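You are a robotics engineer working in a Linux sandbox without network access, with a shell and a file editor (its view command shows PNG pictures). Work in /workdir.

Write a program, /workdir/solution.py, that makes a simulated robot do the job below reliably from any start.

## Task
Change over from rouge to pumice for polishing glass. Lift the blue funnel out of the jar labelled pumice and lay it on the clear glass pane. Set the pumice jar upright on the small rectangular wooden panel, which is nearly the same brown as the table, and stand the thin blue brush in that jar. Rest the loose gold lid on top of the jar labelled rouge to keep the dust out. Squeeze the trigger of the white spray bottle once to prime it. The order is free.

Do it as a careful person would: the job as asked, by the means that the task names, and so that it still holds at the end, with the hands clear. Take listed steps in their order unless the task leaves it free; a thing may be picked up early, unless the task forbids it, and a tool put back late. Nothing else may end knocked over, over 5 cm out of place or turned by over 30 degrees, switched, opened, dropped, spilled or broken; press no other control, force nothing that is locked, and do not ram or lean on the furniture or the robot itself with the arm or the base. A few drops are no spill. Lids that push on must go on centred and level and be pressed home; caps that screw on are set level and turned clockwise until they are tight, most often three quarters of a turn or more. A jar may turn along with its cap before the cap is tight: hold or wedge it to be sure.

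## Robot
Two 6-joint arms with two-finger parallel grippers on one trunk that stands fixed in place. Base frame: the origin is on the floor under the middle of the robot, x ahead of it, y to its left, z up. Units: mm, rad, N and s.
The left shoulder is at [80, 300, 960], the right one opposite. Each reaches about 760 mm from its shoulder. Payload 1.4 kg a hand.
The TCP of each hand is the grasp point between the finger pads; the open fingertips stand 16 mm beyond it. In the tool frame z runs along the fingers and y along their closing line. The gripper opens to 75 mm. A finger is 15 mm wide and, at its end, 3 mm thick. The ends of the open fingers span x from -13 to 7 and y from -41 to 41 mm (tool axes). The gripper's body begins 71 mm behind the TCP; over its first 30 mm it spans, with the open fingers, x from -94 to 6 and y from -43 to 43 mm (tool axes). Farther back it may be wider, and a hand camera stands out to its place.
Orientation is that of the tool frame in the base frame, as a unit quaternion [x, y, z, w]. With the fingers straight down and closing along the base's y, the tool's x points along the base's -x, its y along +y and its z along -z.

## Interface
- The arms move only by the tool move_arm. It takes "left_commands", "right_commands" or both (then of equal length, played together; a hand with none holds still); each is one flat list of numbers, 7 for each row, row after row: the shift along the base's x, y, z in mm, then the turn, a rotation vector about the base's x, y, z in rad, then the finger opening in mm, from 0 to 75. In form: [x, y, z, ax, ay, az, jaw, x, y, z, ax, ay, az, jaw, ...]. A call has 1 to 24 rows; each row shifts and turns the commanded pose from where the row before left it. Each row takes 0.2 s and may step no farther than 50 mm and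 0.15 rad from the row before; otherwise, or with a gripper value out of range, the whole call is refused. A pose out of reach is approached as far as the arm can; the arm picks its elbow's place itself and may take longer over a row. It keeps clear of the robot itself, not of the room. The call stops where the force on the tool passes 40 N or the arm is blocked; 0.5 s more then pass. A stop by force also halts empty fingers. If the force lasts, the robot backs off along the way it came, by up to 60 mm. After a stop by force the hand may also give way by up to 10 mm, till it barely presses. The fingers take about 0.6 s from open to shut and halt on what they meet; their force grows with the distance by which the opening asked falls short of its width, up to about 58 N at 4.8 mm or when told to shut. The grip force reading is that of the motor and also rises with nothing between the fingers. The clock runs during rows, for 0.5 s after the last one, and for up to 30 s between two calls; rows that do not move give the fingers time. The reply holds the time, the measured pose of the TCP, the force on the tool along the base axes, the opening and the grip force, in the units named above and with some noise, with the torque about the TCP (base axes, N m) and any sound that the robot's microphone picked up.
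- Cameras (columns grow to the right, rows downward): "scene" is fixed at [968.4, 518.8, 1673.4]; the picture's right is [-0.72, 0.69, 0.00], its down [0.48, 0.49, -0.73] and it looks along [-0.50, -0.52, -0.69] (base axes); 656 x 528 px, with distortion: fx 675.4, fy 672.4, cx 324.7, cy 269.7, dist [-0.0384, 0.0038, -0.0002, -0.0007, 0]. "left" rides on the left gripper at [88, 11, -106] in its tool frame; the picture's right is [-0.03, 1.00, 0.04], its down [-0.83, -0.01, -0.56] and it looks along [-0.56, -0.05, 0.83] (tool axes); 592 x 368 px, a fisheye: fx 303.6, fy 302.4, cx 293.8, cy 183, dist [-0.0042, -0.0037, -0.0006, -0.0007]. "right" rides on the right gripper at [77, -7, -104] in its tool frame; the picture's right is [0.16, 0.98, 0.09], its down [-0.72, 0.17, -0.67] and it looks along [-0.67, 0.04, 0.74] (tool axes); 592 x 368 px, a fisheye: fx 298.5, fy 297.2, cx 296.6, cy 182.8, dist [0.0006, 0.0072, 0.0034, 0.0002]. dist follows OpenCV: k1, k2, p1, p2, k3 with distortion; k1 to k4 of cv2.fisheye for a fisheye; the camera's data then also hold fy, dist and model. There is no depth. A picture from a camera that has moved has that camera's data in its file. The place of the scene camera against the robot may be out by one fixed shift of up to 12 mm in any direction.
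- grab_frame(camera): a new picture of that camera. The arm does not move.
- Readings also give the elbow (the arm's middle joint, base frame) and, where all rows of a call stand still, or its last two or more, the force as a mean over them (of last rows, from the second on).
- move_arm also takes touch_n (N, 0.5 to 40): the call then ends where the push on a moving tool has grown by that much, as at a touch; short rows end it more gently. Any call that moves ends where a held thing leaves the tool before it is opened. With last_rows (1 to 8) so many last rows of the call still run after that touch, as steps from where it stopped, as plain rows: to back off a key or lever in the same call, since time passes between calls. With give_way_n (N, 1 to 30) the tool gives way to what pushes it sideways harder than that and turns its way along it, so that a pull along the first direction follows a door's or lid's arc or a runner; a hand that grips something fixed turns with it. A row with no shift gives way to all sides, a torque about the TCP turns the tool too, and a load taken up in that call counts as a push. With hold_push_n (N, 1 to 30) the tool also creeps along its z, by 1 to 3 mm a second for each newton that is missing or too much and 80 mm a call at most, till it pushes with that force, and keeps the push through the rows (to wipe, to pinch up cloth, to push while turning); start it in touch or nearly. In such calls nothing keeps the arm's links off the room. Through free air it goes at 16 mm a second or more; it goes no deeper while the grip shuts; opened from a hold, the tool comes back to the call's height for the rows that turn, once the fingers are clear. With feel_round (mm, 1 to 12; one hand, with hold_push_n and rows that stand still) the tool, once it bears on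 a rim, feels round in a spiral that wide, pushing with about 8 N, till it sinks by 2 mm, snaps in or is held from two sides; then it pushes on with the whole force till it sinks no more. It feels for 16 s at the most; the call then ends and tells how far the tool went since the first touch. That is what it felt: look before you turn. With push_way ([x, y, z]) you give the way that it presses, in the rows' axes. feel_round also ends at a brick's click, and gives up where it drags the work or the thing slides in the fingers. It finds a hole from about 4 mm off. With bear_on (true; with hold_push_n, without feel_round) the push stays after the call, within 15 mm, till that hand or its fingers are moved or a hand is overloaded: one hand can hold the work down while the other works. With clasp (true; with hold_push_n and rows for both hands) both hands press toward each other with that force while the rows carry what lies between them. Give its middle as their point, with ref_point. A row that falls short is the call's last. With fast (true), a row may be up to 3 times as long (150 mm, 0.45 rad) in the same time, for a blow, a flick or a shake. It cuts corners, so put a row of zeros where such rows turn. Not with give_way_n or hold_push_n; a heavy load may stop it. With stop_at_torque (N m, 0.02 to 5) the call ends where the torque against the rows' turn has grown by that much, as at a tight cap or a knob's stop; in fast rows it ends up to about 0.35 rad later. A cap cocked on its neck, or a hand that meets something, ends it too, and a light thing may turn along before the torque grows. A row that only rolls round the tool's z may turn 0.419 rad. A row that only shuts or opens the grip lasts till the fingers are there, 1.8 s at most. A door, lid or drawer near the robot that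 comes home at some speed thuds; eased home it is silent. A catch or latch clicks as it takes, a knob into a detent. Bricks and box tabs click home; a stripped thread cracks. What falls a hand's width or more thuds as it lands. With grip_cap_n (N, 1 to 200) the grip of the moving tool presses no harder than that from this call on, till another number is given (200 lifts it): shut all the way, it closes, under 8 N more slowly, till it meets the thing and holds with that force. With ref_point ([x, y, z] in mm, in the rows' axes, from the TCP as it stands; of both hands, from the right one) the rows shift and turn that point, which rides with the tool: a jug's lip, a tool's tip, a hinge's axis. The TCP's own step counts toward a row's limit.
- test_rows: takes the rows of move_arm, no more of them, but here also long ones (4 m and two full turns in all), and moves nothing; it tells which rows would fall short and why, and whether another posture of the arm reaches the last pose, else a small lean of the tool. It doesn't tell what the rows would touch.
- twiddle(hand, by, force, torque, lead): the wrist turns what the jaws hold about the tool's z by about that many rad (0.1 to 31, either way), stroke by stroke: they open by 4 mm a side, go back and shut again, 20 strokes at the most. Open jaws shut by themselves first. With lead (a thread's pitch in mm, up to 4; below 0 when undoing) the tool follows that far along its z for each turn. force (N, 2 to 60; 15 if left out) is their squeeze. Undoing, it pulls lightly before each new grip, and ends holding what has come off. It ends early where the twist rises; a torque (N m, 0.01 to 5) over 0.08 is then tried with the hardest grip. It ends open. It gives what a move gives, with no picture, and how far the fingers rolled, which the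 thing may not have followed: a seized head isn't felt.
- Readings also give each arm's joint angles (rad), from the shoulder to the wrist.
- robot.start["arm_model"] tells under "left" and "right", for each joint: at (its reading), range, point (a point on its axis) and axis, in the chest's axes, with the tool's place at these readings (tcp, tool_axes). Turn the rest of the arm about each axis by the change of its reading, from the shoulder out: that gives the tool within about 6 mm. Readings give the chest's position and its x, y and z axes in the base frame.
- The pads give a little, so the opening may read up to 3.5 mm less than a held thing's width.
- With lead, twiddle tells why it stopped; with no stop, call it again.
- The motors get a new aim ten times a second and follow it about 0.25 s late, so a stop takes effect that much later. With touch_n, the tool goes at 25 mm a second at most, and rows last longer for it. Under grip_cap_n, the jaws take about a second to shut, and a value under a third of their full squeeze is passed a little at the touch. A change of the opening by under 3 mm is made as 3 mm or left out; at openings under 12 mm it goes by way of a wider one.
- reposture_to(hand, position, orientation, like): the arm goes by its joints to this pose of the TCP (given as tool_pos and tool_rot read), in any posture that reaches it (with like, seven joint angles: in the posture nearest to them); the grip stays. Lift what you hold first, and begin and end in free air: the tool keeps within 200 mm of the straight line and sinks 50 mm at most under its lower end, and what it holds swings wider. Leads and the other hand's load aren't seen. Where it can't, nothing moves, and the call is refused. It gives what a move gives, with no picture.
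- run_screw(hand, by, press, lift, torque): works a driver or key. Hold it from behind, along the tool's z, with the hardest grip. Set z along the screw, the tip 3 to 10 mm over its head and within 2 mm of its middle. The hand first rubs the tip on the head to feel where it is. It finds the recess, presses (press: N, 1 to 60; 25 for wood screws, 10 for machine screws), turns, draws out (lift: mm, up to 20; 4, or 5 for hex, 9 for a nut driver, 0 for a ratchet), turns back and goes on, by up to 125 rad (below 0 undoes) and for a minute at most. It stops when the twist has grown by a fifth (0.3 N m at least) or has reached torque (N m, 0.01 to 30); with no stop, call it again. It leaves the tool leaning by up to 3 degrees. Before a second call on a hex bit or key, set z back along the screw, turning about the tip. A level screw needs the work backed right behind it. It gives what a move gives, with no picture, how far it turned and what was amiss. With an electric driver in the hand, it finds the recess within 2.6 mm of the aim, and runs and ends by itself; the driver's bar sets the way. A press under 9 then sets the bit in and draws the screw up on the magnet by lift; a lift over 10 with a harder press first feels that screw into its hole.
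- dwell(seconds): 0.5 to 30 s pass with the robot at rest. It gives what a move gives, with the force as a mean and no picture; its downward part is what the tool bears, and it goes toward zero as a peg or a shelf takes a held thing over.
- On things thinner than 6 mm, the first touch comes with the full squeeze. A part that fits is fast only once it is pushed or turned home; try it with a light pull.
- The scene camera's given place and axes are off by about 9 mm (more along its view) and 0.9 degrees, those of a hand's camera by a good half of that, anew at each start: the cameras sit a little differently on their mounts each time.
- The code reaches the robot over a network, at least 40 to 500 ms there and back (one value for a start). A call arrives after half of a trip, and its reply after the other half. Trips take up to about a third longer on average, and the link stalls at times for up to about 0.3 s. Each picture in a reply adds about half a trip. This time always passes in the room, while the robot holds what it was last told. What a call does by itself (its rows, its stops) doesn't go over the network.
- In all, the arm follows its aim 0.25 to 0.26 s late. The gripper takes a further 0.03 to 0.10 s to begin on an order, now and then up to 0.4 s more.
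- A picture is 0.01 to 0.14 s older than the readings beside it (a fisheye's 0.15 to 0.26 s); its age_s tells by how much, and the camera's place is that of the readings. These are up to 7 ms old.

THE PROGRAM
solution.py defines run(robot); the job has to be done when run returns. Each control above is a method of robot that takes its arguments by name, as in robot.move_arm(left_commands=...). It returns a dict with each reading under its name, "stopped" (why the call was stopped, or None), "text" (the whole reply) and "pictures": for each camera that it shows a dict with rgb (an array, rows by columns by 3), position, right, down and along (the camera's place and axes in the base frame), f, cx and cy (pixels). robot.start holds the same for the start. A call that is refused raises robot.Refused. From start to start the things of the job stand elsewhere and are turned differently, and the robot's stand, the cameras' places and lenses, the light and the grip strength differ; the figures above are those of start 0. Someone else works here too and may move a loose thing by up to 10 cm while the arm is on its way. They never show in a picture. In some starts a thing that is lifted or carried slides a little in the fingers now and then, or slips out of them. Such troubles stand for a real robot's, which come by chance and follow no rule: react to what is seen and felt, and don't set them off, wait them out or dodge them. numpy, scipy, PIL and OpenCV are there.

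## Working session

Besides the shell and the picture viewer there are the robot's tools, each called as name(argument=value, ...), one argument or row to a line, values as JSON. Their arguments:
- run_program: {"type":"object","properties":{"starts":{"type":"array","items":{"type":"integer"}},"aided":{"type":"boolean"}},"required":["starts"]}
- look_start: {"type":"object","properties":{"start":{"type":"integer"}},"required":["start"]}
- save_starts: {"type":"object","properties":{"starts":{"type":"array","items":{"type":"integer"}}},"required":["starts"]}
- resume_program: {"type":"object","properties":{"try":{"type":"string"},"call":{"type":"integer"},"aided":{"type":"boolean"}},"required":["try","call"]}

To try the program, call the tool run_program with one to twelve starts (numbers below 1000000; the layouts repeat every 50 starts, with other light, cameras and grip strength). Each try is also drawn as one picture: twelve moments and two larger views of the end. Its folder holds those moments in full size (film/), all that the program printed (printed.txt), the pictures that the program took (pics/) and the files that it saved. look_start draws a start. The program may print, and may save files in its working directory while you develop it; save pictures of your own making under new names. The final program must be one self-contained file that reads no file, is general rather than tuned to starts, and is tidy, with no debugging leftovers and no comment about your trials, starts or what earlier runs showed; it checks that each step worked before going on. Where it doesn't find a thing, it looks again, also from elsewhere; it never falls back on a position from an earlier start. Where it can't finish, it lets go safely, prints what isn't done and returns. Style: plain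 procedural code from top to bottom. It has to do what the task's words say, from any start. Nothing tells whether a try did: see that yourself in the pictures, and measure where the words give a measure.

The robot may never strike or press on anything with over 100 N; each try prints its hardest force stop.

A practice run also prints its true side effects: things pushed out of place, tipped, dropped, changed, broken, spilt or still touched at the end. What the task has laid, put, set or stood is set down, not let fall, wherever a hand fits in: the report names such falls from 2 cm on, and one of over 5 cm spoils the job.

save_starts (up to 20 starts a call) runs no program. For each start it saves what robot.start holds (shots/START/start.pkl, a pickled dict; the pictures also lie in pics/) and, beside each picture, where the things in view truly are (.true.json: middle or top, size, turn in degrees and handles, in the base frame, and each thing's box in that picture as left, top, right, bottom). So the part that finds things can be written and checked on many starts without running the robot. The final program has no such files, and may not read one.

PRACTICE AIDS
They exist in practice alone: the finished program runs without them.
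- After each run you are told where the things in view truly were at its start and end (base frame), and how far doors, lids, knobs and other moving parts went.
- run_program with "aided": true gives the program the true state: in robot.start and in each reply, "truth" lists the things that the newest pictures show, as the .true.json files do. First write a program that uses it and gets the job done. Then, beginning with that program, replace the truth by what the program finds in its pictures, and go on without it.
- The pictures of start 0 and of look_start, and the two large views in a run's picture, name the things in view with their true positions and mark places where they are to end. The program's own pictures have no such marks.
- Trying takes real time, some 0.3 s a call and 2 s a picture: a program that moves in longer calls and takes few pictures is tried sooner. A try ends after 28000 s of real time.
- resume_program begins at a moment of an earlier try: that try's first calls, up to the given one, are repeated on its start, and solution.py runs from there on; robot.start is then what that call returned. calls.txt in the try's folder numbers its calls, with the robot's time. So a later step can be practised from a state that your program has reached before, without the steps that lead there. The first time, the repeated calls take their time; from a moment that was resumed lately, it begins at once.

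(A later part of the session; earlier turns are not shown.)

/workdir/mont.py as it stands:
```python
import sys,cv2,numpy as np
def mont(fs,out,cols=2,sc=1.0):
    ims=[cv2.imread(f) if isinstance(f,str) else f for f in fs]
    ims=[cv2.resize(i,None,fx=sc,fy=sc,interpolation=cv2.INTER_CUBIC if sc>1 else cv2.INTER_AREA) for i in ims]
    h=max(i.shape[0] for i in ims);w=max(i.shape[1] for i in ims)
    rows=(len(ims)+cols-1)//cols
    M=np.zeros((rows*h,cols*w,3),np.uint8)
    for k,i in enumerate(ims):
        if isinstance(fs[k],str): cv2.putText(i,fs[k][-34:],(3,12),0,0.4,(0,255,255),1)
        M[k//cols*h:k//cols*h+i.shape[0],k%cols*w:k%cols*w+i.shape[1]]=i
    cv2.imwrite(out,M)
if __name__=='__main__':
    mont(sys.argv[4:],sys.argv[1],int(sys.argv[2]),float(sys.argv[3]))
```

View /workdir/v/a.png

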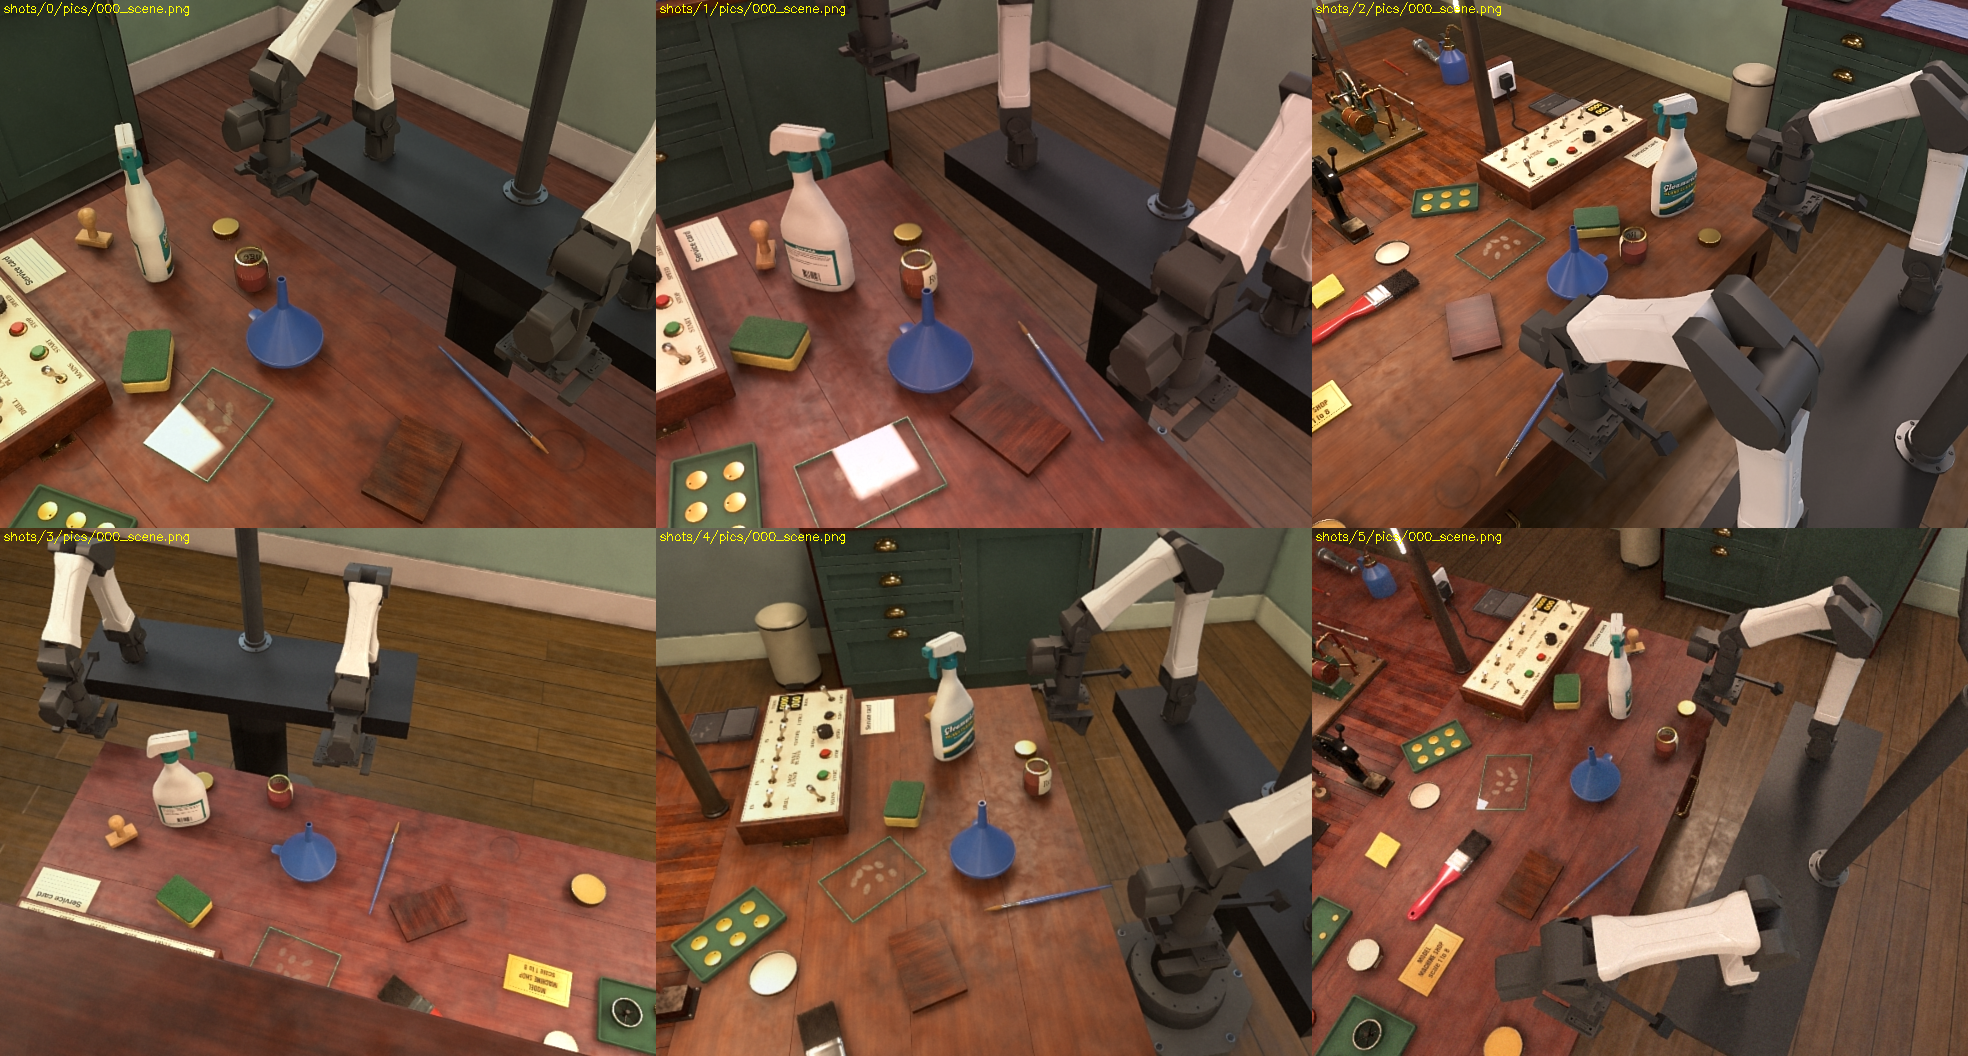

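```bash
cd /workdir && python3 mont.py v/a.png 4 0.75 shots/{6,7,8,9,10,11,12,13,14,15,16,17}/pics/000_scene.png
python3 - <<'E'
import json,pickle,numpy as np
names={}
for s in range(20):
    d=pickle.load(open(f'shots/{s}/start.pkl','rb'))
    p=d['pictures']
    print(s,d['left_tool_pos'],d['right_tool_pos'],d['chest position'],p['scene']['position'],p['scene']['f'],p['scene']['rgb'].shape,p['left']['f'],p['left']['rgb'].shape,p['left']['model'])
    for c in ['scene','left','right']:
        for t in json.load(open(f'shots/{s}/pics/000_{c}.true.json'))['things']: names.setdefault(t['name'],{})[s]=t
for n,v in names.items():
    C=np.array([t.get('centre',t.get('top')) for t in v.values()])
    t=list(v.values())[0]
    print(n,len(v),C.min(0),C.max(0),t.get('size'))
E
```

```text
0 [305.8, 298.3, 884.4] [302.2, -301.4, 884.1] [-0.1, -0.1, 960.1] [ 968.4  518.8 1673.4] 675.4 (528, 656, 3) 303.6 (368, 592, 3) fisheye
1 [307.3, 302.2, 884.4] [237.5, -461.3, 1033.9] [0.2, 0.1, 959.9] [ 862.3  563.2 1568.9] 655.2 (528, 656, 3) 275.3 (368, 592, 3) fisheye
2 [309.2, 299.9, 886.5] [307.2, -302.2, 884.5] [0.1, 0.1, 960.1] [  74.7  585.3 1638.7] 542.2 (528, 656, 3) 284.8 (368, 592, 3) fisheye
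3 [305.9, 299.4, 885.5] [306.4, -300.7, 884.3] [0.1, -0.2, 960.0] [1298.7  401.1 2156.2] 699.7 (528, 656, 3) 309.2 (368, 592, 3) fisheye
4 [302.7, 301.8, 888.5] [305.0, -299.8, 884.3] [0.2, 0.1, 959.9] [ 687.3  656.1 1661.4] 542.3 (528, 656, 3) 316.3 (368, 592, 3) fisheye
5 [237.6, 461.0, 1034.4] [302.7, -298.0, 884.5] [0.1, 0.1, 959.9] [ 163.3  517.7 1813. ] 472.2 (528, 656, 3) 308.6 (368, 592, 3) fisheye
6 [398.0, 297.0, 884.7] [304.0, -301.3, 884.0] [-0.1, -0.2, 959.8] [ 842.7 -515.5 1746.8] 688.0 (528, 656, 3) 292.9 (368, 592, 3) fisheye
7 [301.3, 300.6, 887.9] [306.1, -297.3, 884.3] [-0.1, -0.1, 960.3] [ 880.8  618.9 1705.8] 702.9 (528, 656, 3) 306.7 (368, 592, 3) fisheye
8 [302.3, 300.2, 885.6] [307.1, -299.4, 884.1] [-0.1, 0.2, 959.9] [ 377.2  807.8 1547.3] 530.1 (528, 656, 3) 292.8 (368, 592, 3) fisheye
9 [306.4, 301.8, 885.0] [302.6, -302.6, 884.5] [-0.0, -0.0, 960.0] [ 770.8  489.3 1715.9] 579.3 (528, 656, 3) 289.1 (368, 592, 3) fisheye
10 [306.0, 297.7, 884.9] [300.7, -245.3, 884.5] [-0.1, 0.1, 960.0] [ 997.8  735.  1955.3] 692.7 (528, 656, 3) 313.9 (368, 592, 3) fisheye
11 [305.6, 302.3, 884.8] [302.4, -302.0, 884.4] [-0.2, 0.2, 960.1] [ 603.3  655.5 1636.1] 602.5 (528, 656, 3) 299.9 (368, 592, 3) fisheye
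12 [305.4, 298.9, 884.5] [396.2, -302.9, 884.4] [0.0, 0.1, 960.0] [ 435.6  806.2 1583.3] 597.7 (528, 656, 3) 307.2 (368, 592, 3) fisheye
13 [306.8, 297.3, 885.1] [306.6, -300.8, 884.4] [-0.1, -0.1, 960.0] [ 212.8 -639.  1549.8] 512.2 (528, 656, 3) 312.4 (368, 592, 3) fisheye
14 [306.8, 300.0, 885.3] [308.3, -300.7, 885.1] [0.1, -0.1, 960.2] [ 545.5  744.  1743.6] 541.8 (528, 656, 3) 301.1 (368, 592, 3) fisheye
15 [306.7, 298.0, 884.8] [305.5, -298.9, 883.9] [-0.1, -0.0, 959.9] [ 699.4 -630.4 1560.6] 685.9 (528, 656, 3) 308.8 (368, 592, 3) fisheye
16 [306.4, 302.5, 885.7] [306.6, -300.2, 884.8] [0.1, 0.1, 960.1] [ 629.2  605.7 1798.6] 570.7 (528, 656, 3) 278.5 (368, 592, 3) fisheye
17 [400.4, 300.8, 888.9] [305.8, -299.3, 884.0] [-0.0, 0.1, 960.0] [ 910.9 -312.7 1791.6] 692.7 (528, 656, 3) 326.5 (368, 592, 3) fisheye
18 [302.7, 300.8, 891.7] [302.6, -300.4, 884.6] [-0.1, 0.1, 960.0] [ 173.1  602.1 1709.7] 546.3 (528, 656, 3) 319.8 (368, 592, 3) fisheye
19 [306.5, 299.9, 884.5] [305.1, -299.8, 884.2] [0.2, 0.1, 960.1] [1002.3  288.3 1722.6] 632.8 (528, 656, 3) 291.3 (368, 592, 3) fisheye
spray bottle trigger 20 [ 489. -291. 1096.] [ 658.   16. 1114.] None
funnel 20 [505. -18. 960.] [606. 251. 977.] [135.0, 115.0, 125.0]
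spare glass pane 20 [698. -45. 874.] [830. 272. 891.] [150.0, 110.0, 5.0]
jar of pumice 20 [505.  -8. 910.] [606. 261. 928.] [56.0, 56.0, 78.0]
spare floor panel 20 [512. 185. 876.] [719. 513. 894.] [130.0, 85.0, 10.0]
art brush 20 [387.  77. 876.] [588. 417. 894.] [225.0, 9.0, 10.0]
lid 20 [ 391. -293.  879.] [524.  -6. 896.] [47.0, 47.0, 15.0]
jar of rouge 20 [ 392. -156.  910.] [579. 172. 928.] [56.0, 56.0, 78.0]
open tin of wax 19 [386. 549. 881.] [553. 708. 899.] [68.0, 68.0, 20.0]
spares drawer 19 [484. 402. 732.] [629. 569. 750.] None
spray bottle 20 [ 498. -322. 1006.] [ 638.  -19. 1024.] [111.0, 58.0, 270.0]
cloth drawer 19 [ 522. -138.  732.] [628. 131. 750.] None
rubber stamp 18 [ 563. -440.  910.] [ 774. -137.  928.] [62.0, 32.0, 78.0]
brass title plate 9 [601. 475. 876.] [756. 573. 891.] [120.0, 70.0, 5.0]
sponge 7 [ 663. -208.  888.] [708. -71. 903.] None
index card 8 [ 690. -430.  873.] [ 845. -275.  888.] [127.0, 76.0, 2.0]
paint brush 4 [708. 270. 881.] [822. 455. 891.] [220.0, 51.0, 17.0]
```

View /workdir/v/a.png

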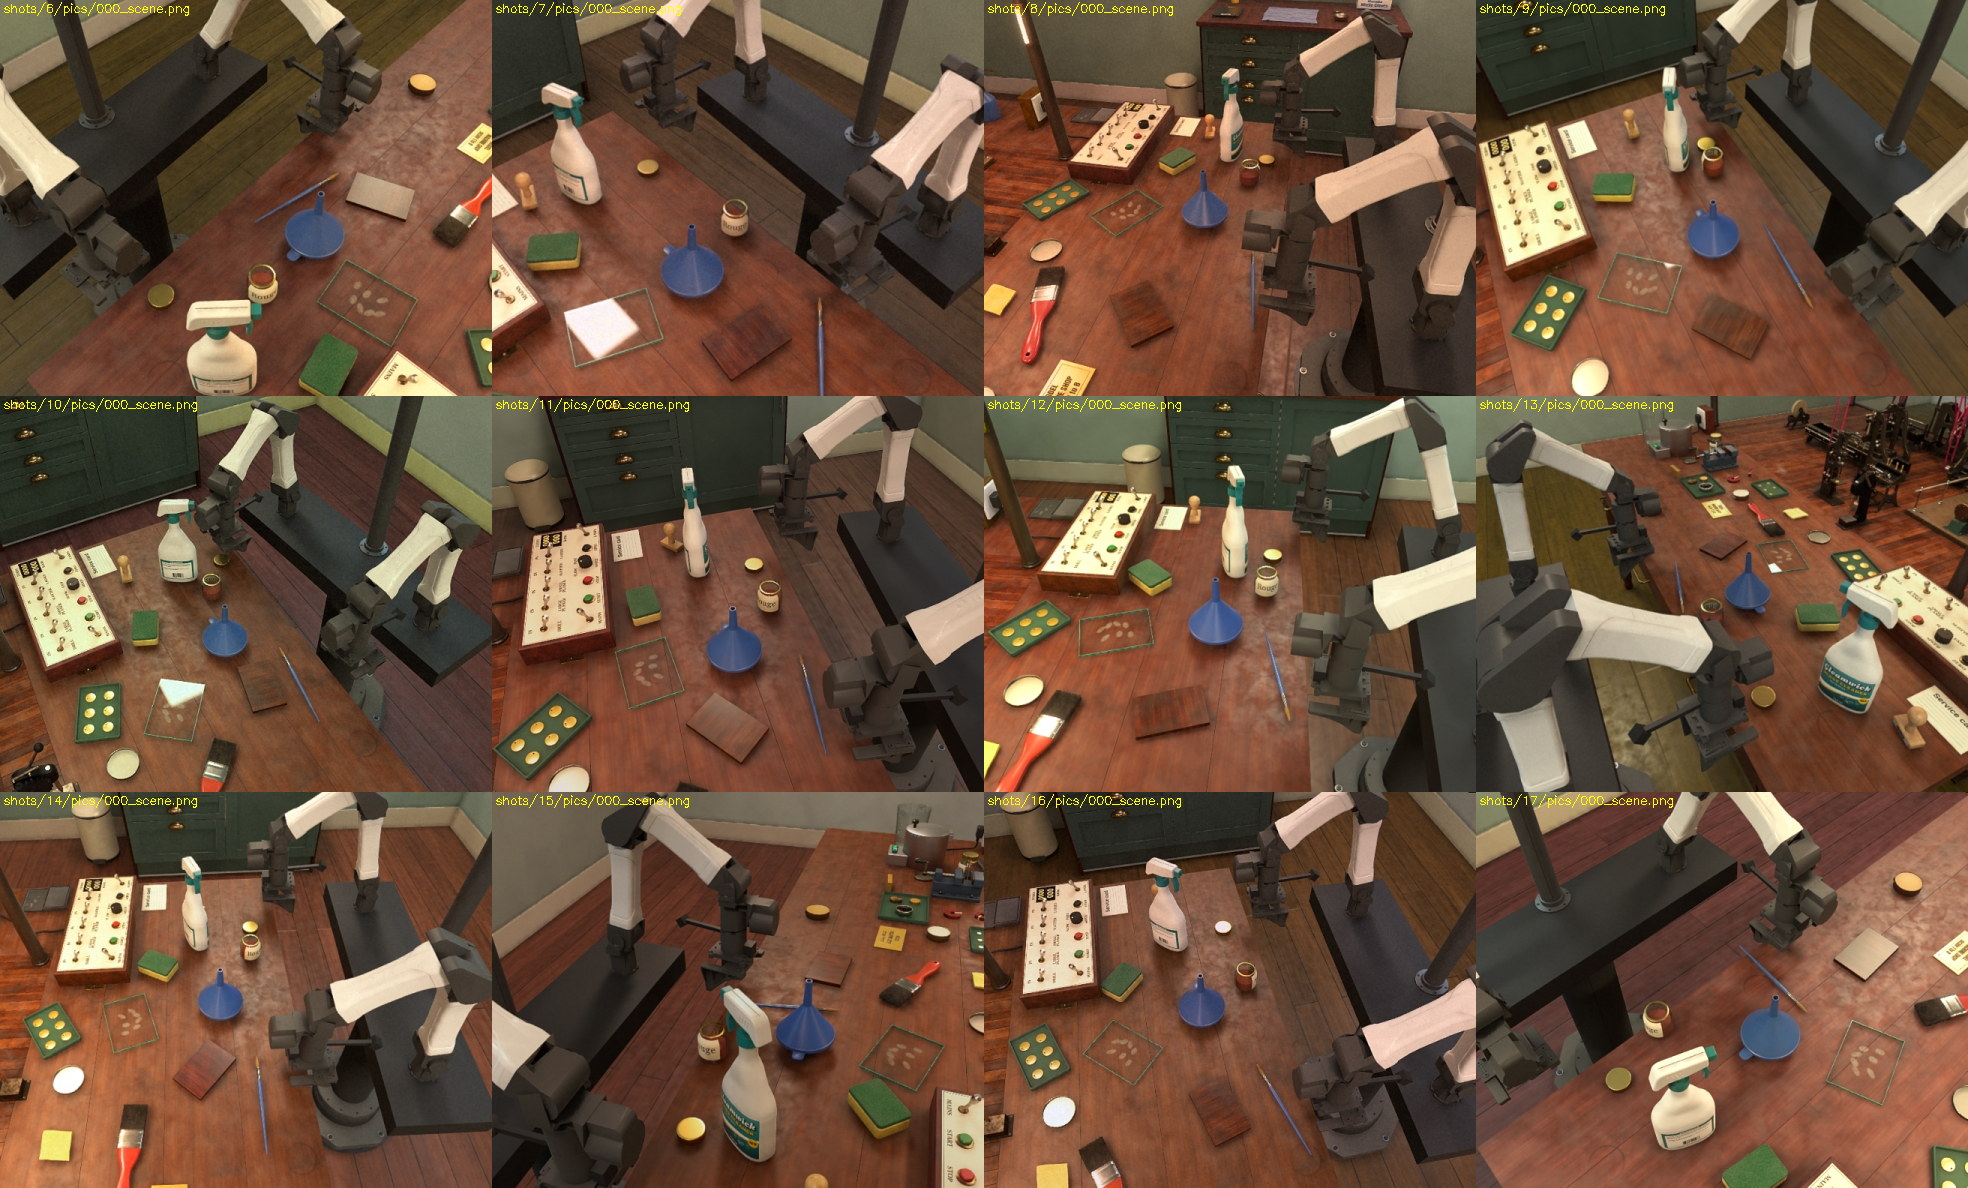

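```bash
cd /workdir && which gcc g++ cc; cat > kin.py <<'E'
import numpy as np
from scipy.spatial.transform import Rotation

UP = np.array([0.0, 0.0, 1.0])

def unit(v):
    v = np.asarray(v, float)
    return v / np.maximum(np.linalg.norm(v, axis=-1, keepdims=True), 1e-12)

def turn(v):
    return Rotation.from_rotvec(v).as_matrix()

def tool_axes(heading, pitch, roll=0.0):
    """fingers point along heading, pitch from straight down"""
    return turn([0, 0, heading]) @ turn([0, -pitch, 0]) @ np.diag([-1.0, 1.0, -1.0]) @ turn([0, 0, roll])

def forward(model, chest, q):
    R = np.eye(3); t = np.zeros(3)
    pts=[]
    for a, p, q0, qi in zip(model['axis'], model['point'], model['at'], q):
        p = np.array(p)
        pts.append(R@p+t+chest)
        if np.linalg.norm(a) < 0.5: continue
        Ri = turn(unit(a) * (qi - q0))
        t = R @ (p - Ri @ p) + t
        R = R @ Ri
    return R @ np.array(model['tcp']) + t + chest, R @ np.array(model['tool_axes']).T, np.array(pts)

def arm_geometry(model, chest):
    P = np.array(model['point']) + chest
    A = np.array(model['axis'], float)
    at = np.array(model['at'])
    T = np.array(model['tool_axes']).T
    tcp = np.array(model['tcp']) + chest
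    side = unit(A[1]); ahead = np.cross(side, UP)
    wrist = P[6] + unit(A[6]) * ((P[5] - P[6]) @ unit(A[6]))
    links = [P[3] - P[1], P[4] - P[3], wrist - P[4]]
    g = dict(base=P[0], offset=(P[1] - P[0]) @ ahead, height=P[1][2], lengths=[np.linalg.norm(l) for l in links],
             wrist=T.T @ (wrist - tcp))
    a0 = angles(g, tcp, T)[0]
    l3 = unit(links[2])
    sign = np.sign([A[0][2], 1, A[3] @ side, A[4] @ side, A[5] @ np.cross(l3, side), A[6] @ T[:, 2]])
    used = [0, 1, 3, 4, 5, 6]
    g['sign'] = sign; g['zero'] = at[used] - sign * a0
    lim = (np.array(model['range'])[used] - g['zero'][:, None]) * sign[:, None]
    g['low'] = lim.min(1); g['high'] = lim.max(1)
    return g

def angles(g, p, R):
    w = p + R @ g['wrist']
    d = w - g['base']
    yaw = np.arctan2(d[1], d[0])
    ahead = np.array([np.cos(yaw), np.sin(yaw), 0]); side = np.array([-ahead[1], ahead[0], 0])
    z = R[:, 2]
    swing = np.arcsin(np.clip(z @ side, -1, 1))
    pitch = np.arctan2(z @ ahead, z[2]) % (2 * np.pi)
    l3 = ahead * np.sin(pitch) + UP * np.cos(pitch)
    x0 = np.cross(side, l3)
    roll = np.arctan2(-R[:, 1] @ x0, R[:, 0] @ x0)
    a, b, c = g['lengths']
    r = np.hypot(d[0], d[1]) - g['offset'] - c * np.sin(pitch)
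    h = w[2] - g['height'] - c * np.cos(pitch)
    span = np.hypot(r, h)
    bend = np.arccos(np.clip((span ** 2 - a * a - b * b) / (2 * a * b), -1, 1))
    sh = np.arctan2(r, h) - np.arctan2(b * np.sin(bend), a + b * np.cos(bend))
    return np.array([yaw, sh, bend, pitch - sh - bend, swing, roll]), a + b - span
E
python3 - <<'E'
import pickle,numpy as np
from kin import *
np.set_printoptions(precision=3,suppress=True)
for s in (0,1,5):
  d=pickle.load(open(f'shots/{s}/start.pkl','rb'))
  ch=np.array(d['chest position'])
  for h in ('left','right'):
    m=d['arm_model'][h]; g=arm_geometry(m,ch); print(s,h,g, d[h+'_tool_rot'])
    p=np.array([550,100 if h=='left' else -100,1000.]);R=tool_axes(0.3,0.9,0.2)
    a,sl=angles(g,p,R); q=np.insert(g['zero']+g['sign']*a,2,0)
    p2,R2,_=forward(m,ch,q); print(p2-p,np.abs(R2-R).max(),sl)
E
```

```text
0 left {'base': array([ 59.9, 299.9, 919.2]), 'offset': np.float64(20.00024189867329), 'height': np.float64(960.1), 'lengths': [np.float64(263.99380674553703), np.float64(252.2327694808903), np.float64(73.99167757379043)], 'wrist': array([ -43.997,   -0.033, -166.311]), 'sign': array([-1.,  1.,  1.,  1.,  1., -1.]), 'zero': array([-0.   ,  0.   ,  0.24 , -0.24 ,  1.571, -0.   ]), 'low': array([-3.02 , -1.536, -0.205, -1.296, -1.536, -2.06 ]), 'high': array([2.583, 2.059, 2.814, 1.776, 1.536, 2.059])} [0.004, 1.0, -0.003, 0.001]
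[0.03  0.016 0.009] 8.148025678911264e-05 58.807570943336884
0 right {'base': array([  59.9, -300.1,  919.2]), 'offset': np.float64(20.000249898441375), 'height': np.float64(960.1), 'lengths': [np.float64(263.9777263331132), np.float64(252.211121880063), np.float64(73.9799255024262)], 'wrist': array([ -43.961,   -0.081, -166.324]), 'sign': array([ 1.,  1.,  1.,  1., -1.,  1.]), 'zero': array([ 0.   , -0.   ,  0.24 , -0.24 ,  1.571,  0.   ]), 'low': array([-2.583, -1.536, -0.205, -1.296, -1.536, -2.06 ]), 'high': array([3.019, 2.06 , 2.814, 1.776, 1.536, 2.059])} [0.0, 1.0, 0.0, -0.007]
[-0.032  0.043  0.06 ] 0.00014675069204223012 103.11977683078834
1 left {'base': array([ 60.2, 300.1, 919. ]), 'offset': np.float64(20.00024839849131), 'height': np.float64(959.9), 'lengths': [np.float64(264.0247336898572), np.float64(252.24944003902172), np.float64(74.01523444377179)], 'wrist': array([ -43.963,   -0.002, -166.338]), 'sign': array([-1.,  1.,  1.,  1.,  1., -1.]), 'zero': array([-0.   ,  0.   ,  0.24 , -0.24 ,  1.571,  0.   ]), 'low': array([-3.019, -1.536, -0.205, -1.296, -1.536, -2.059]), 'high': array([2.583, 2.059, 2.814, 1.776, 1.536, 2.059])} [-0.001, 1.0, 0.003, 0.005]
[ 0.012  0.024 -0.039] 8.476272620341896e-05 58.907040332248016
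1 right {'base': array([  60.2, -299.9,  919. ]), 'offset': np.float64(19.961211480290107), 'height': np.float64(959.9), 'lengths': [np.float64(263.9732941037786), np.float64(252.2420662776136), np.float64(73.98120350080393)], 'wrist': array([ -44.043,    0.006, -166.345]), 'sign': array([ 1.,  1.,  1.,  1., -1.,  1.]), 'zero': array([ 0.   , -0.   ,  0.241, -0.24 ,  1.571, -0.   ]), 'low': array([-2.583, -1.536, -0.206, -1.296, -1.536, -2.059]), 'high': array([3.019, 2.06 , 2.814, 1.776, 1.536, 2.06 ])} [0.003, 1.0, 0.001, 0.003]
[ 0.003 -0.017  0.022] 4.621922266256906e-05 103.21299314859857
5 left {'base': array([ 60.1, 300.1, 919. ]), 'offset': np.float64(20.04191466604743), 'height': np.float64(959.9), 'lengths': [np.float64(263.9650545053265), np.float64(252.22807139571128), np.float64(73.97543366863877)], 'wrist': array([ -43.995,   -0.025, -166.335]), 'sign': array([-1.,  1.,  1.,  1.,  1., -1.]), 'zero': array([ 0.   ,  0.   ,  0.24 , -0.24 ,  1.571,  0.   ]), 'low': array([-3.019, -1.536, -0.205, -1.296, -1.536, -2.059]), 'high': array([2.583, 2.059, 2.814, 1.776, 1.536, 2.06 ])} [-0.003, 1.0, -0.001, 0.003]
[-0.001 -0.017  0.026] 5.934389929829198e-05 58.74657621005542
5 right {'base': array([  60.1, -299.9,  919. ]), 'offset': np.float64(20.000249898441364), 'height': np.float64(959.9), 'lengths': [np.float64(264.03511130150866), np.float64(252.24133285407459), np.float64(73.97496362230048)], 'wrist': array([ -43.984,   -0.03 , -166.316]), 'sign': array([ 1.,  1.,  1.,  1., -1.,  1.]), 'zero': array([-0.   ,  0.   ,  0.24 , -0.24 ,  1.571, -0.   ]), 'low': array([-2.583, -1.536, -0.205, -1.296, -1.536, -2.059]), 'high': array([3.02 , 2.059, 2.814, 1.776, 1.536, 2.059])} [-0.004, 1.0, 0.003, -0.005]
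[ 0.007 -0.015  0.001] 5.8317946221672634e-05 103.28101165167425which: no gcc in (/usr/local/sbin:/usr/local/bin:/usr/sbin:/usr/bin:/sbin:/bin)
which: no g++ in (/usr/local/sbin:/usr/local/bin:/usr/sbin:/usr/bin:/sbin:/bin)
which: no cc in (/usr/local/sbin:/usr/local/bin:/usr/sbin:/usr/bin:/sbin:/bin)
```

```bash
cd /workdir && cat >> kin.py <<'E'

def pose_of(g, a):
    yaw, sh, bend, wp, swing, roll = a
    ahead = np.array([np.cos(yaw), np.sin(yaw), 0]); side = np.array([-ahead[1], ahead[0], 0])
    p = np.array([g['base'][0], g['base'][1], g['height']]) + ahead * g['offset']
    for l, t in zip(g['lengths'], np.cumsum([sh, bend, wp])):
        l3 = ahead * np.sin(t) + UP * np.cos(t)
        p = p + l * l3
    z = l3 * np.cos(swing) + side * np.sin(swing)
    x0 = np.cross(side, l3)
    R = np.column_stack([x0, np.cross(z, x0), z]) @ turn([0, 0, roll])
    return p - R @ g['wrist'], R
E
cat > ex_common.py <<'E'
import pickle, time
LOG=[]
S={}
def rec(tag,r):
    LOG.append((tag,{h:(S[h]['p'].copy(),S[h]['R'].copy()) for h in ('left','right')},r)); 
    if r.get('truth'):
        tr=r['truth']
        for t in (tr['things'] if isinstance(tr,dict) else tr): S['T'][t['name']]=t
    return r
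def meas(r,h):
    return np.array(r[h+'_tool_pos']), Rotation.from_quat(r[h+'_tool_rot']).as_matrix()
def init(robot):
    st=robot.start; S['T']={}
    for h in ('left','right'):
        p,R=meas(st,h)
        S[h]=dict(g=arm_geometry(st['arm_model'][h],np.array(st['chest position'])),p=p,R=R,jaw=75.0)
    rec('start',st)
def go(robot,h,p=None,R=None,jaw=None,joint=False,step=40,still=0,tag='',**kw):
    s=S[h]; p=s['p'] if p is None else np.array(p,float); R=s['R'] if R is None else R
    if jaw is not None: s['jaw']=jaw
    rv=Rotation.from_matrix(R@s['R'].T).as_rotvec()
    n=max(1,int(np.ceil(max(np.linalg.norm(p-s['p'])/step,np.linalg.norm(rv)/0.12))))
    if joint:
        a0=angles(s['g'],s['p'],s['R'])[0];a1=angles(s['g'],p,R)[0]; n=int(n*1.3)+1
        P=[pose_of(s['g'],a0+(a1-a0)*(i+1)/n) for i in range(n)]
    else: P=[(s['p']+(p-s['p'])*(i+1)/n,turn(rv*(i+1)/n)@s['R']) for i in range(n)]
    P+=[P[-1]]*still
    rows=[]
    for q,Q in P:
        rows.append([*(q-s['p']),*Rotation.from_matrix(Q@s['R'].T).as_rotvec(),s['jaw']]); s['p'],s['R']=q,Q
    for i in range(0,len(rows),24):
        r=rec(tag,robot.move_arm(**{h+'_commands':[float(x) for row in rows[i:i+24] for x in row]},**kw))
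        if r['stopped']: break
    mp,mR=meas(r,h)
    print(tag,h,'t',r['clock'],'cmd',s['p'].round(1),'err',(mp-s['p']).round(1),np.degrees(Rotation.from_matrix(mR@s['R'].T).as_rotvec()).round(1),'F',r[h+'_contact_force'],'gap',r[h+'_finger_gap'],r[h+'_grip_force'],r['stopped'],list(r.get('pictures',{}) or {}))
    return r
def cam_pose(target,heading,pitch,dist,roll=0,ray=(-0.3,0,0.95)):
    R=tool_axes(heading,pitch,roll)
    return np.array(target)-R@(np.array([83,0,-105])+unit(ray)*dist),R
def save():
    pickle.dump(LOG,open('log.pkl','wb'))
E
cat > ex1.py <<'E'
def run(robot):
    init(robot); T=S['T']
    print(type(robot.start['truth']), [m for m in dir(robot) if not m.startswith('_')])
    try:
        for h,sg in (('left',1),('right',-1)):
            r=go(robot,h,tag='still',still=1); print(r['text'])
            go(robot,h,[290,300*sg,1010],tool_axes(0,0),tag='up')
            go(robot,h,tag='still',still=1)
            go(robot,h,*pose_of(S[h]['g'],[-0.2*sg,-0.2,0.95,1.72,0,0]),joint=True,tag='survey')
            r=rec('pic',robot.grab_frame(camera=h)); print(r.keys(), r['text'])
        rec('pic',robot.grab_frame(camera='scene'))
        for h,sg in (('left',1),('right',-1)):
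            go(robot,h,jaw=0,still=4,tag='shut')
            rec('pic',robot.grab_frame(camera=h))
            go(robot,h,*pose_of(S[h]['g'],[-0.6*sg,0,0.9,1.72,0,0]),jaw=40,joint=True,tag='survey2')
            rec('pic',robot.grab_frame(camera=h))
            go(robot,h,*pose_of(S[h]['g'],[0.1*sg,0,0.9,1.72,0,0]),jaw=75,joint=True,tag='survey3')
            rec('pic',robot.grab_frame(camera=h))
        for h,n,pitch,dist in (('left','art brush',0.2,230),('left','spare floor panel',0.5,260),('left','funnel',0.9,260),('left','spare glass pane',1.0,420),('right','lid',0.3,220),('right','jar of rouge',0.5,260),('right','spray bottle trigger',1.3,260)):
            c=np.array(T[n]['centre']); b=S[h]['g']['base']
            hd=np.arctan2(c[1]-b[1],c[0]-b[0])
            p,R=cam_pose(c,hd,pitch,dist,ray=(0,0,1) if 'pane' in n else (-0.3,0,.95))
            print(n,angles(S[h]['g'],p,R))
            go(robot,h,p,R,joint=True,tag=n)
            rec('pic',robot.grab_frame(camera=h))
        rec('pic',robot.grab_frame(camera='scene'))
    finally:
        save()
E
cat kin.py ex_common.py ex1.py > solution.py
```

```text
(no output)
```

run_program(
  starts=[0],
  aided=true,
)

```text
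start 0: the program ran to its end; ended at 48 s after 38 calls; force stops 0; side effects: none; picture: runs/002_start0/film.png
truly, at the start (base frame, mm): spray bottle trigger middle [627.0, -275.0, 1105.0], turned to -0.0 degrees (shut 0.0, open 20.0); funnel middle [572.0, -18.0, 968.0], turned -88.0 degrees; spare glass pane middle [734.0, 19.0, 882.0], turned 15.0 degrees; jar of pumice middle [572.0, -8.0, 919.0], turned -88.0 degrees; spare floor panel middle [584.0, 260.0, 885.0], turned 17.0 degrees; art brush middle [421.0, 260.0, 885.0], turned 80.0 degrees; lid middle [471.0, -293.0, 887.0], turned -120.0 degrees; jar of rouge middle [519.0, -156.0, 919.0], turned -66.0 degrees; open tin of wax middle [474.0, 549.0, 890.0], turned -88.0 degrees; spares drawer middle [567.0, 402.0, 741.0], slid to 0.0 (shut 0.0, open 330.0); spray bottle middle [611.0, -308.0, 1015.0], turned -116.0 degrees; cloth drawer middle [584.0, -138.0, 741.0], slid to 0.0 (shut 0.0, open 330.0); rubber stamp middle [659.0, -434.0, 919.0], turned -56.0 degrees; brass title plate middle [687.0, 476.0, 882.0], turned -91.0 degrees
truly, at the end (base frame, mm): spray bottle trigger middle [627.0, -275.0, 1105.0], turned to -0.0 degrees (shut 0.0, open 20.0); funnel middle [572.0, -18.0, 968.0], turned -88.0 degrees; spare glass pane middle [734.0, 19.0, 882.0], turned 15.0 degrees; spare floor panel middle [584.0, 260.0, 885.0], turned 17.0 degrees; art brush middle [421.0, 260.0, 885.0], turned 80.0 degrees; lid middle [471.0, -293.0, 887.0], turned -120.0 degrees; jar of rouge middle [519.0, -156.0, 919.0], turned -66.0 degrees; spray bottle middle [611.0, -308.0, 1015.0], turned -116.0 degrees; rubber stamp middle [659.0, -434.0, 919.0], turned -56.0 degrees; sponge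 middle [742.0, -122.0, 896.0]; paint brush middle [765.0, 333.0, 888.0], turned -88.0 degrees; stop button middle [863.0, -272.0, 939.0], slid to -0.0 (shut 0.0, open 4.0)
truly, parts that move: spray bottle trigger turns from 0 (shut) to 20 (open) degrees: -0 at the start, -0 to -0 on the way, -0 at the end; spares drawer slides from 0 (shut) to 330 (open) mm: 0 at the start, 0 to 0 on the way, 0 at the end; cloth drawer slides from 0 (shut) to 330 (open) mm: 0 at the start, 0 to 0 on the way, 0 at the end; mains switch turns from 0 (shut) to 48 (open) degrees: 48 at the start, 48 to 48 on the way, 48 at the end; stop button slides from 0 (shut) to 4 (open) mm: -0 at the start, -0 to -0 on the way, -0 at the end; speed dial turns from 0 (shut) to 90 (open) degrees: 0 at the start, 0 to 0 on the way, 0 at the end; start button slides from 0 (shut) to 4 (open) mm: -0 at the start, -0 to -0 on the way, -0 at the end
0.1 -0.9 -2.1] [0.2 0.2 0.1] F [-3.4, -0.6, -6.4] gap 75.0 0.0 None []
shut right t 23.7 cmd [ 309.4 -249.4 1187.9] err [ 1.7 -0.1 -1.5] [ 0.2 -0.1  0.1] F [0.0, -1.2, -1.7] gap 0.0 39.0 None []
survey2 right t 26.1 cmd [ 306.8 -131.1 1150.6] err [-2.6 -2.1  0.3] [-0.1  0.1  0.1] F [-0.6, -1.7, -1.0] gap 40.0 0.0 None []
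survey3 right t 28.9 cmd [ 357.6 -329.9 1150.6] err [ 1.4 -0.8 -1.7] [-0.1  0.2 -0.7] F [-0.1, 1.2, -2.4] gap 75.0 0.1 None []
art brush (array([-1.10139680e-01,  3.04895903e-01,  1.13824918e+00,  1.49844757e+00,
        1.79594651e-05, -8.85968230e-05]), np.float64(81.32503492498353))
art brush left t 31.4 cmd [411.8 261.  999.8] err [-0.3  1.   4.6] [-0.1 -0.7  0.1] F [-4.6, 1.5, -1.7] gap 75.0 0.0 None []
spare floor panel (array([-7.60520862e-02,  9.09521850e-01,  0.00000000e+00,  1.73207080e+00,
        3.26718014e-05, -5.98053313e-05]), np.float64(-25.51557752592214))
spare floor panel left t 34.2 cmd [ 562.5  261.6 1045.1] err [ 0.1 -0.8  3.7] [-0.  -0.7 -0.3] F [-1.7, -0.1, -0.3] gap 75.0 0.2 None []
funnel (array([-5.55641157e-01,  2.37525821e-01,  1.22326616e+00,  7.80800676e-01,
        6.59817166e-05, -5.23598671e-05]), np.float64(93.53204908385726))
funnel left t 36.9 cmd [ 479.4   39.5 1060.5] err [ 2.1 -0.5 -3. ] [0.1 0.5 0.1] F [6.9, -3.8, 4.2] gap 75.0 0.1 None []
spare glass pane (array([-3.94906288e-01,  2.70832332e-01,  1.00044164e+00,  8.70318685e-01,
        7.03203351e-05, -4.51521680e-05]), np.float64(63.21467634769499))
spare glass pane left t 38.9 cmd [ 530.7  103.7 1122. ] err [-2.1 -1.   2.5] [-0.1 -0.5 -0.1] F [-3.2, 0.4, -3.6] gap 75.0 0.2 None []
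lid (array([ 1.70607642e-02,  3.74748694e-01,  1.08135722e+00,  1.38548674e+00,
        6.15438552e-05, -1.98954554e-04]), np.float64(73.58795142129378))
lid right t 41.4 cmd [ 456.  -293.3  992.1] err [-0.1 -0.7  5.1] [ 0.1 -0.6  0.1] F [-0.5, 0.7, 1.5] gap 75.0 0.0 None []
jar of rouge (array([ 3.03921328e-01,  2.94926342e-01,  1.01121486e+00,  1.33545146e+00,
        1.03408955e-04, -1.89288824e-04]), np.float64(64.54936622349987))
jar of rouge right t 43.8 cmd [ 457.6 -175.3 1046.7] err [-1.9 -1.  -6.9] [-0.3  1.2  0.1] F [-2.9, -0.6, -3.2] gap 75.0 0.0 None []
spray bottle trigger (array([ 4.39447966e-02, -2.21938371e-01,  1.64628063e+00,  4.17250405e-01,
        2.76162812e-04, -7.66671198e-05]), np.float64(165.11474404681582))
spray bottle trigger right t 47.0 cmd [ 490.7 -281.  1147.8] err [0.9 1.3 0.6] [ 0.3  0.3 -0. ] F [3.3, 0.9, 3.4] gap 75.0 0.0 None []
```

```bash
cd /workdir; ls runs/002_start0 runs/002_start0/pics; head -c 4500 runs/002_start0/printed.txt; python3 mont.py v/a.png 3 1 $(ls runs/002_start0/pics/*{left,right}.png | sort | tail -15)
```

```text
runs/002_start0:
calls.txt
film
film.png
log.pkl
pics
printed.txt
solution.py

runs/002_start0/pics:
000_left.json
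000_left.png
000_right.json
000_right.png
000_scene.json
000_scene.png
006_left.json
006_left.png
012_right.json
012_right.png
013_scene.json
013_scene.png
015_left.json
015_left.png
017_left.json
017_left.png
020_left.json
020_left.png
023_right.json
023_right.png
025_right.json
025_right.png
028_right.json
028_right.png
030_left.json
030_left.png
033_left.json
033_left.png
035_left.json
035_left.png
037_left.json
037_left.png
040_right.json
040_right.png
042_right.json
042_right.png
045_right.json
045_right.png
046_scene.json
046_scene.png
<class 'list'> ['Refused', 'start']
still left t 1.1 cmd [305.8 298.3 884.4] err [ 0.  -0.2  0. ] [ 0.  -0.  -0.1] F [0.1, -0.3, -0.5] gap 75.0 0.1 None []
clock: 1.1
left_tool_pos: [305.8, 298.1, 884.4]
left_tool_rot: [0.005, 1.0, -0.003, 0.001]
left_contact_force: [0.1, -0.3, -0.5]
left_mean force: [-0.01, -0.19, -0.1]
left_torque: [0.0, -0.02, 0.02]
left_finger_gap: 75.0
left_grip_force: 0.1
left_joint angles: [0.005, 0.138, 0.0, 2.066, 0.935, 1.566, -0.005]
left_elbow: [116.3, 300.0, 1222.0]
right_tool_pos: [302.2, -301.6, 884.1]
right_tool_rot: [0.001, 1.0, 0.0, -0.007]
right_contact_force: [-0.1, 0.6, 1.5]
right_mean force: [-0.13, -0.07, -0.02]
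right_torque: [-0.01, -0.01, -0.03]
right_finger_gap: 75.0
right_grip_force: 0.0
right_joint angles: [-0.005, 0.14, 0.0, 2.068, 0.948, 1.571, -0.005]
right_elbow: [117.0, -300.1, 1221.0]
left joints allow a turn about the tool's z of: [2.094, -2.094]
chest position: [-0.1, -0.1, 960.1]
chest axes: [[1.0, 0.0, 0.0], [0.0, 1.0, 0.0], [0.0, 0.0, 1.0]]
up left t 2.6 cmd [ 290.  300. 1010.] err [ 0.1 -0.8 -4.8] [-0.2  0.9 -0.3] F [-1.6, -0.6, -3.8] gap 75.0 0.1 None []
still left t 3.8 cmd [ 290.  300. 1010.] err [ 0.1 -0.8 -4.8] [-0.2  0.9 -0.3] F [-0.1, -0.8, -2.6] gap 75.0 0.1 None []
survey left t 6.2 cmd [ 309.4  249.4 1187.9] err [ 2.  -1.  -2.7] [-0.2  0.5 -0.2] F [-1.7, 0.9, -5.9] gap 75.0 0.0 None []
dict_keys(['stopped', 'text', 'taken', 'truth', 'pictures']) taken
still right t 7.7 cmd [ 302.2 -301.4  884.1] err [ 0.  -0.2  0. ] [-0.  -0.  -0.1] F [0.4, 0.4, -0.1] gap 75.0 0.1 None []
clock: 7.7
left_tool_pos: [311.4, 248.3, 1185.2]
left_tool_rot: [0.095, 0.941, -0.035, 0.324]
left_contact_force: [-0.5, 1.0, -3.7]
left_mean force: [-0.18, 1.2, -2.96]
left_torque: [-0.04, -0.06, -0.02]
left_finger_gap: 75.0
left_grip_force: 0.1
left_joint angles: [0.199, -0.194, 0.0, 1.196, 1.477, 1.564, -0.002]
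left_elbow: [29.9, 306.0, 1219.0]
right_tool_pos: [302.2, -301.6, 884.1]
right_tool_rot: [0.001, 1.0, 0.0, -0.007]
right_contact_force: [0.4, 0.4, -0.1]
right_mean force: [-0.13, -0.25, -0.17]
right_torque: [0.0, 0.02, 0.01]
right_finger_gap: 75.0
right_grip_force: 0.1
right_joint angles: [-0.005, 0.14, 0.0, 2.068, 0.948, 1.571, -0.005]
right_elbow: [117.0, -300.1, 1221.0]
right joints allow a turn about the tool's z of: [2.094, -2.094]
chest position: [-0.1, -0.1, 960.1]
chest axes: [[1.0, 0.0, 0.0], [0.0, 1.0, 0.0], [0.0, 0.0, 1.0]]
up right t 9.3 cmd [ 290. -300. 1010.] err [-1.  -1.  -4.3] [0.  0.8 0. ] F [-0.1, -1.2, -3.2] gap 75.0 0.2 None []
still right t 10.4 cmd [ 290. -300. 1010.] err [-1.  -1.1 -4.4] [0.  0.9 0.1] F [0.0, -0.4, -1.6] gap 75.0 0.1 None []
survey right t 12.8 cmd [ 309.4 -249.4 1187.9] err [ 2.  -0.1 -2.2] [0.1 0.1 0. ] F [-2.7, -1.5, -7.1] gap 75.0 0.2 None []
dict_keys(['stopped', 'text', 'taken', 'truth', 'pictures']) taken
shut left t 15.9 cmd [ 309.4  249.4 1187.9] err [ 1.2 -0.9 -1.3] [ 0.1  0.2 -0.3] F [-0.9, -0.1, -0.1] gap 0.0 42.1 None []
survey2 left t 18.3 cmd [ 306.8  131.  1150.6] err [-1.4  1.2 -0.3] [ 0.2 -0.  -0. ] F [-3.6, 2.3, -4.8] gap 40.0 0.1 None []
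survey3 left t 21.0 cmd [ 357.6  329.8 1150.6] err [ 0.1 -0.9 -2.1] [0.2 0.2 0.1] F [-3.4, -0.6, -6.4] gap 75.0 0.0 None []
shut right t 23.7 cmd [ 309.4 -249.4 1187.9] err [ 1.7 -0.1 -1.5] [ 0.2 -0.1  0.1] F [0.0, -1.2, -1.7] gap 0.0 39.0 None []
survey2 right t 26.1 cmd [ 306.8 -131.1 1150.6] err [-2.6 -2.1  0.3] [-0.1  0.1  0.1] F [-0.6, -1.7, -1.0] gap 40.0 0.0 None []
survey3 right t 28.9 cmd [ 357.6 -329.9 1150.6] err [ 1.4 -0.8 -1.7] [-0.1  0.2 -0.7] F [-0.1, 1.2, -2.4] gap 75.0 0.1 None []
art brush (array([-1.10139680e-01,  3.04895903e-01,  1.13824918e+00,  1.49844757e+00,
        1.79594651e-05, -8.85968230e-05]), np.float64(81.32503492498353))
art brush left t 31.4 cmd [411.8 261.  999.8] err [-0.3  1.   4.6] [-0.1 -0.7  0.1] F [-4.6, 1.5, -1.7] gap 75.0 0.0 None []
spare floor panel (array([-7.60520862e-02,  9.09521850e-01,  0.00000000e+00,  1.73207080e+00,
        3.26718014e-05, -5.98053313e-05]), np.float64(-25.51557752592214))
spare floor panel left t 34.2 cmd [ 562.5  261.6 1045.1] err [ 0.1 -0.8  3.7] [-0.  -0.7 -0.3] F [-1.7, -0.1, -0.3] gap 75.0 0.2 None []
funnel (array([-5.55641157e-01,  2.37525821e-01,  1.22326616e+00,  7.80800676e-01,
        6.59817166e-05, -5.23598671e-05]), np.float64(93.53204908385726))
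funnel left t 36.9 cmd [ 479.4   39.5 1060.5] err [ 2.1 -0.5 -3. ] [0.1 0.5 0.1] F [6.9, -3.8, 4.2] gap 75.0 0.1 None []
spare glass pane (array([-3.949
```

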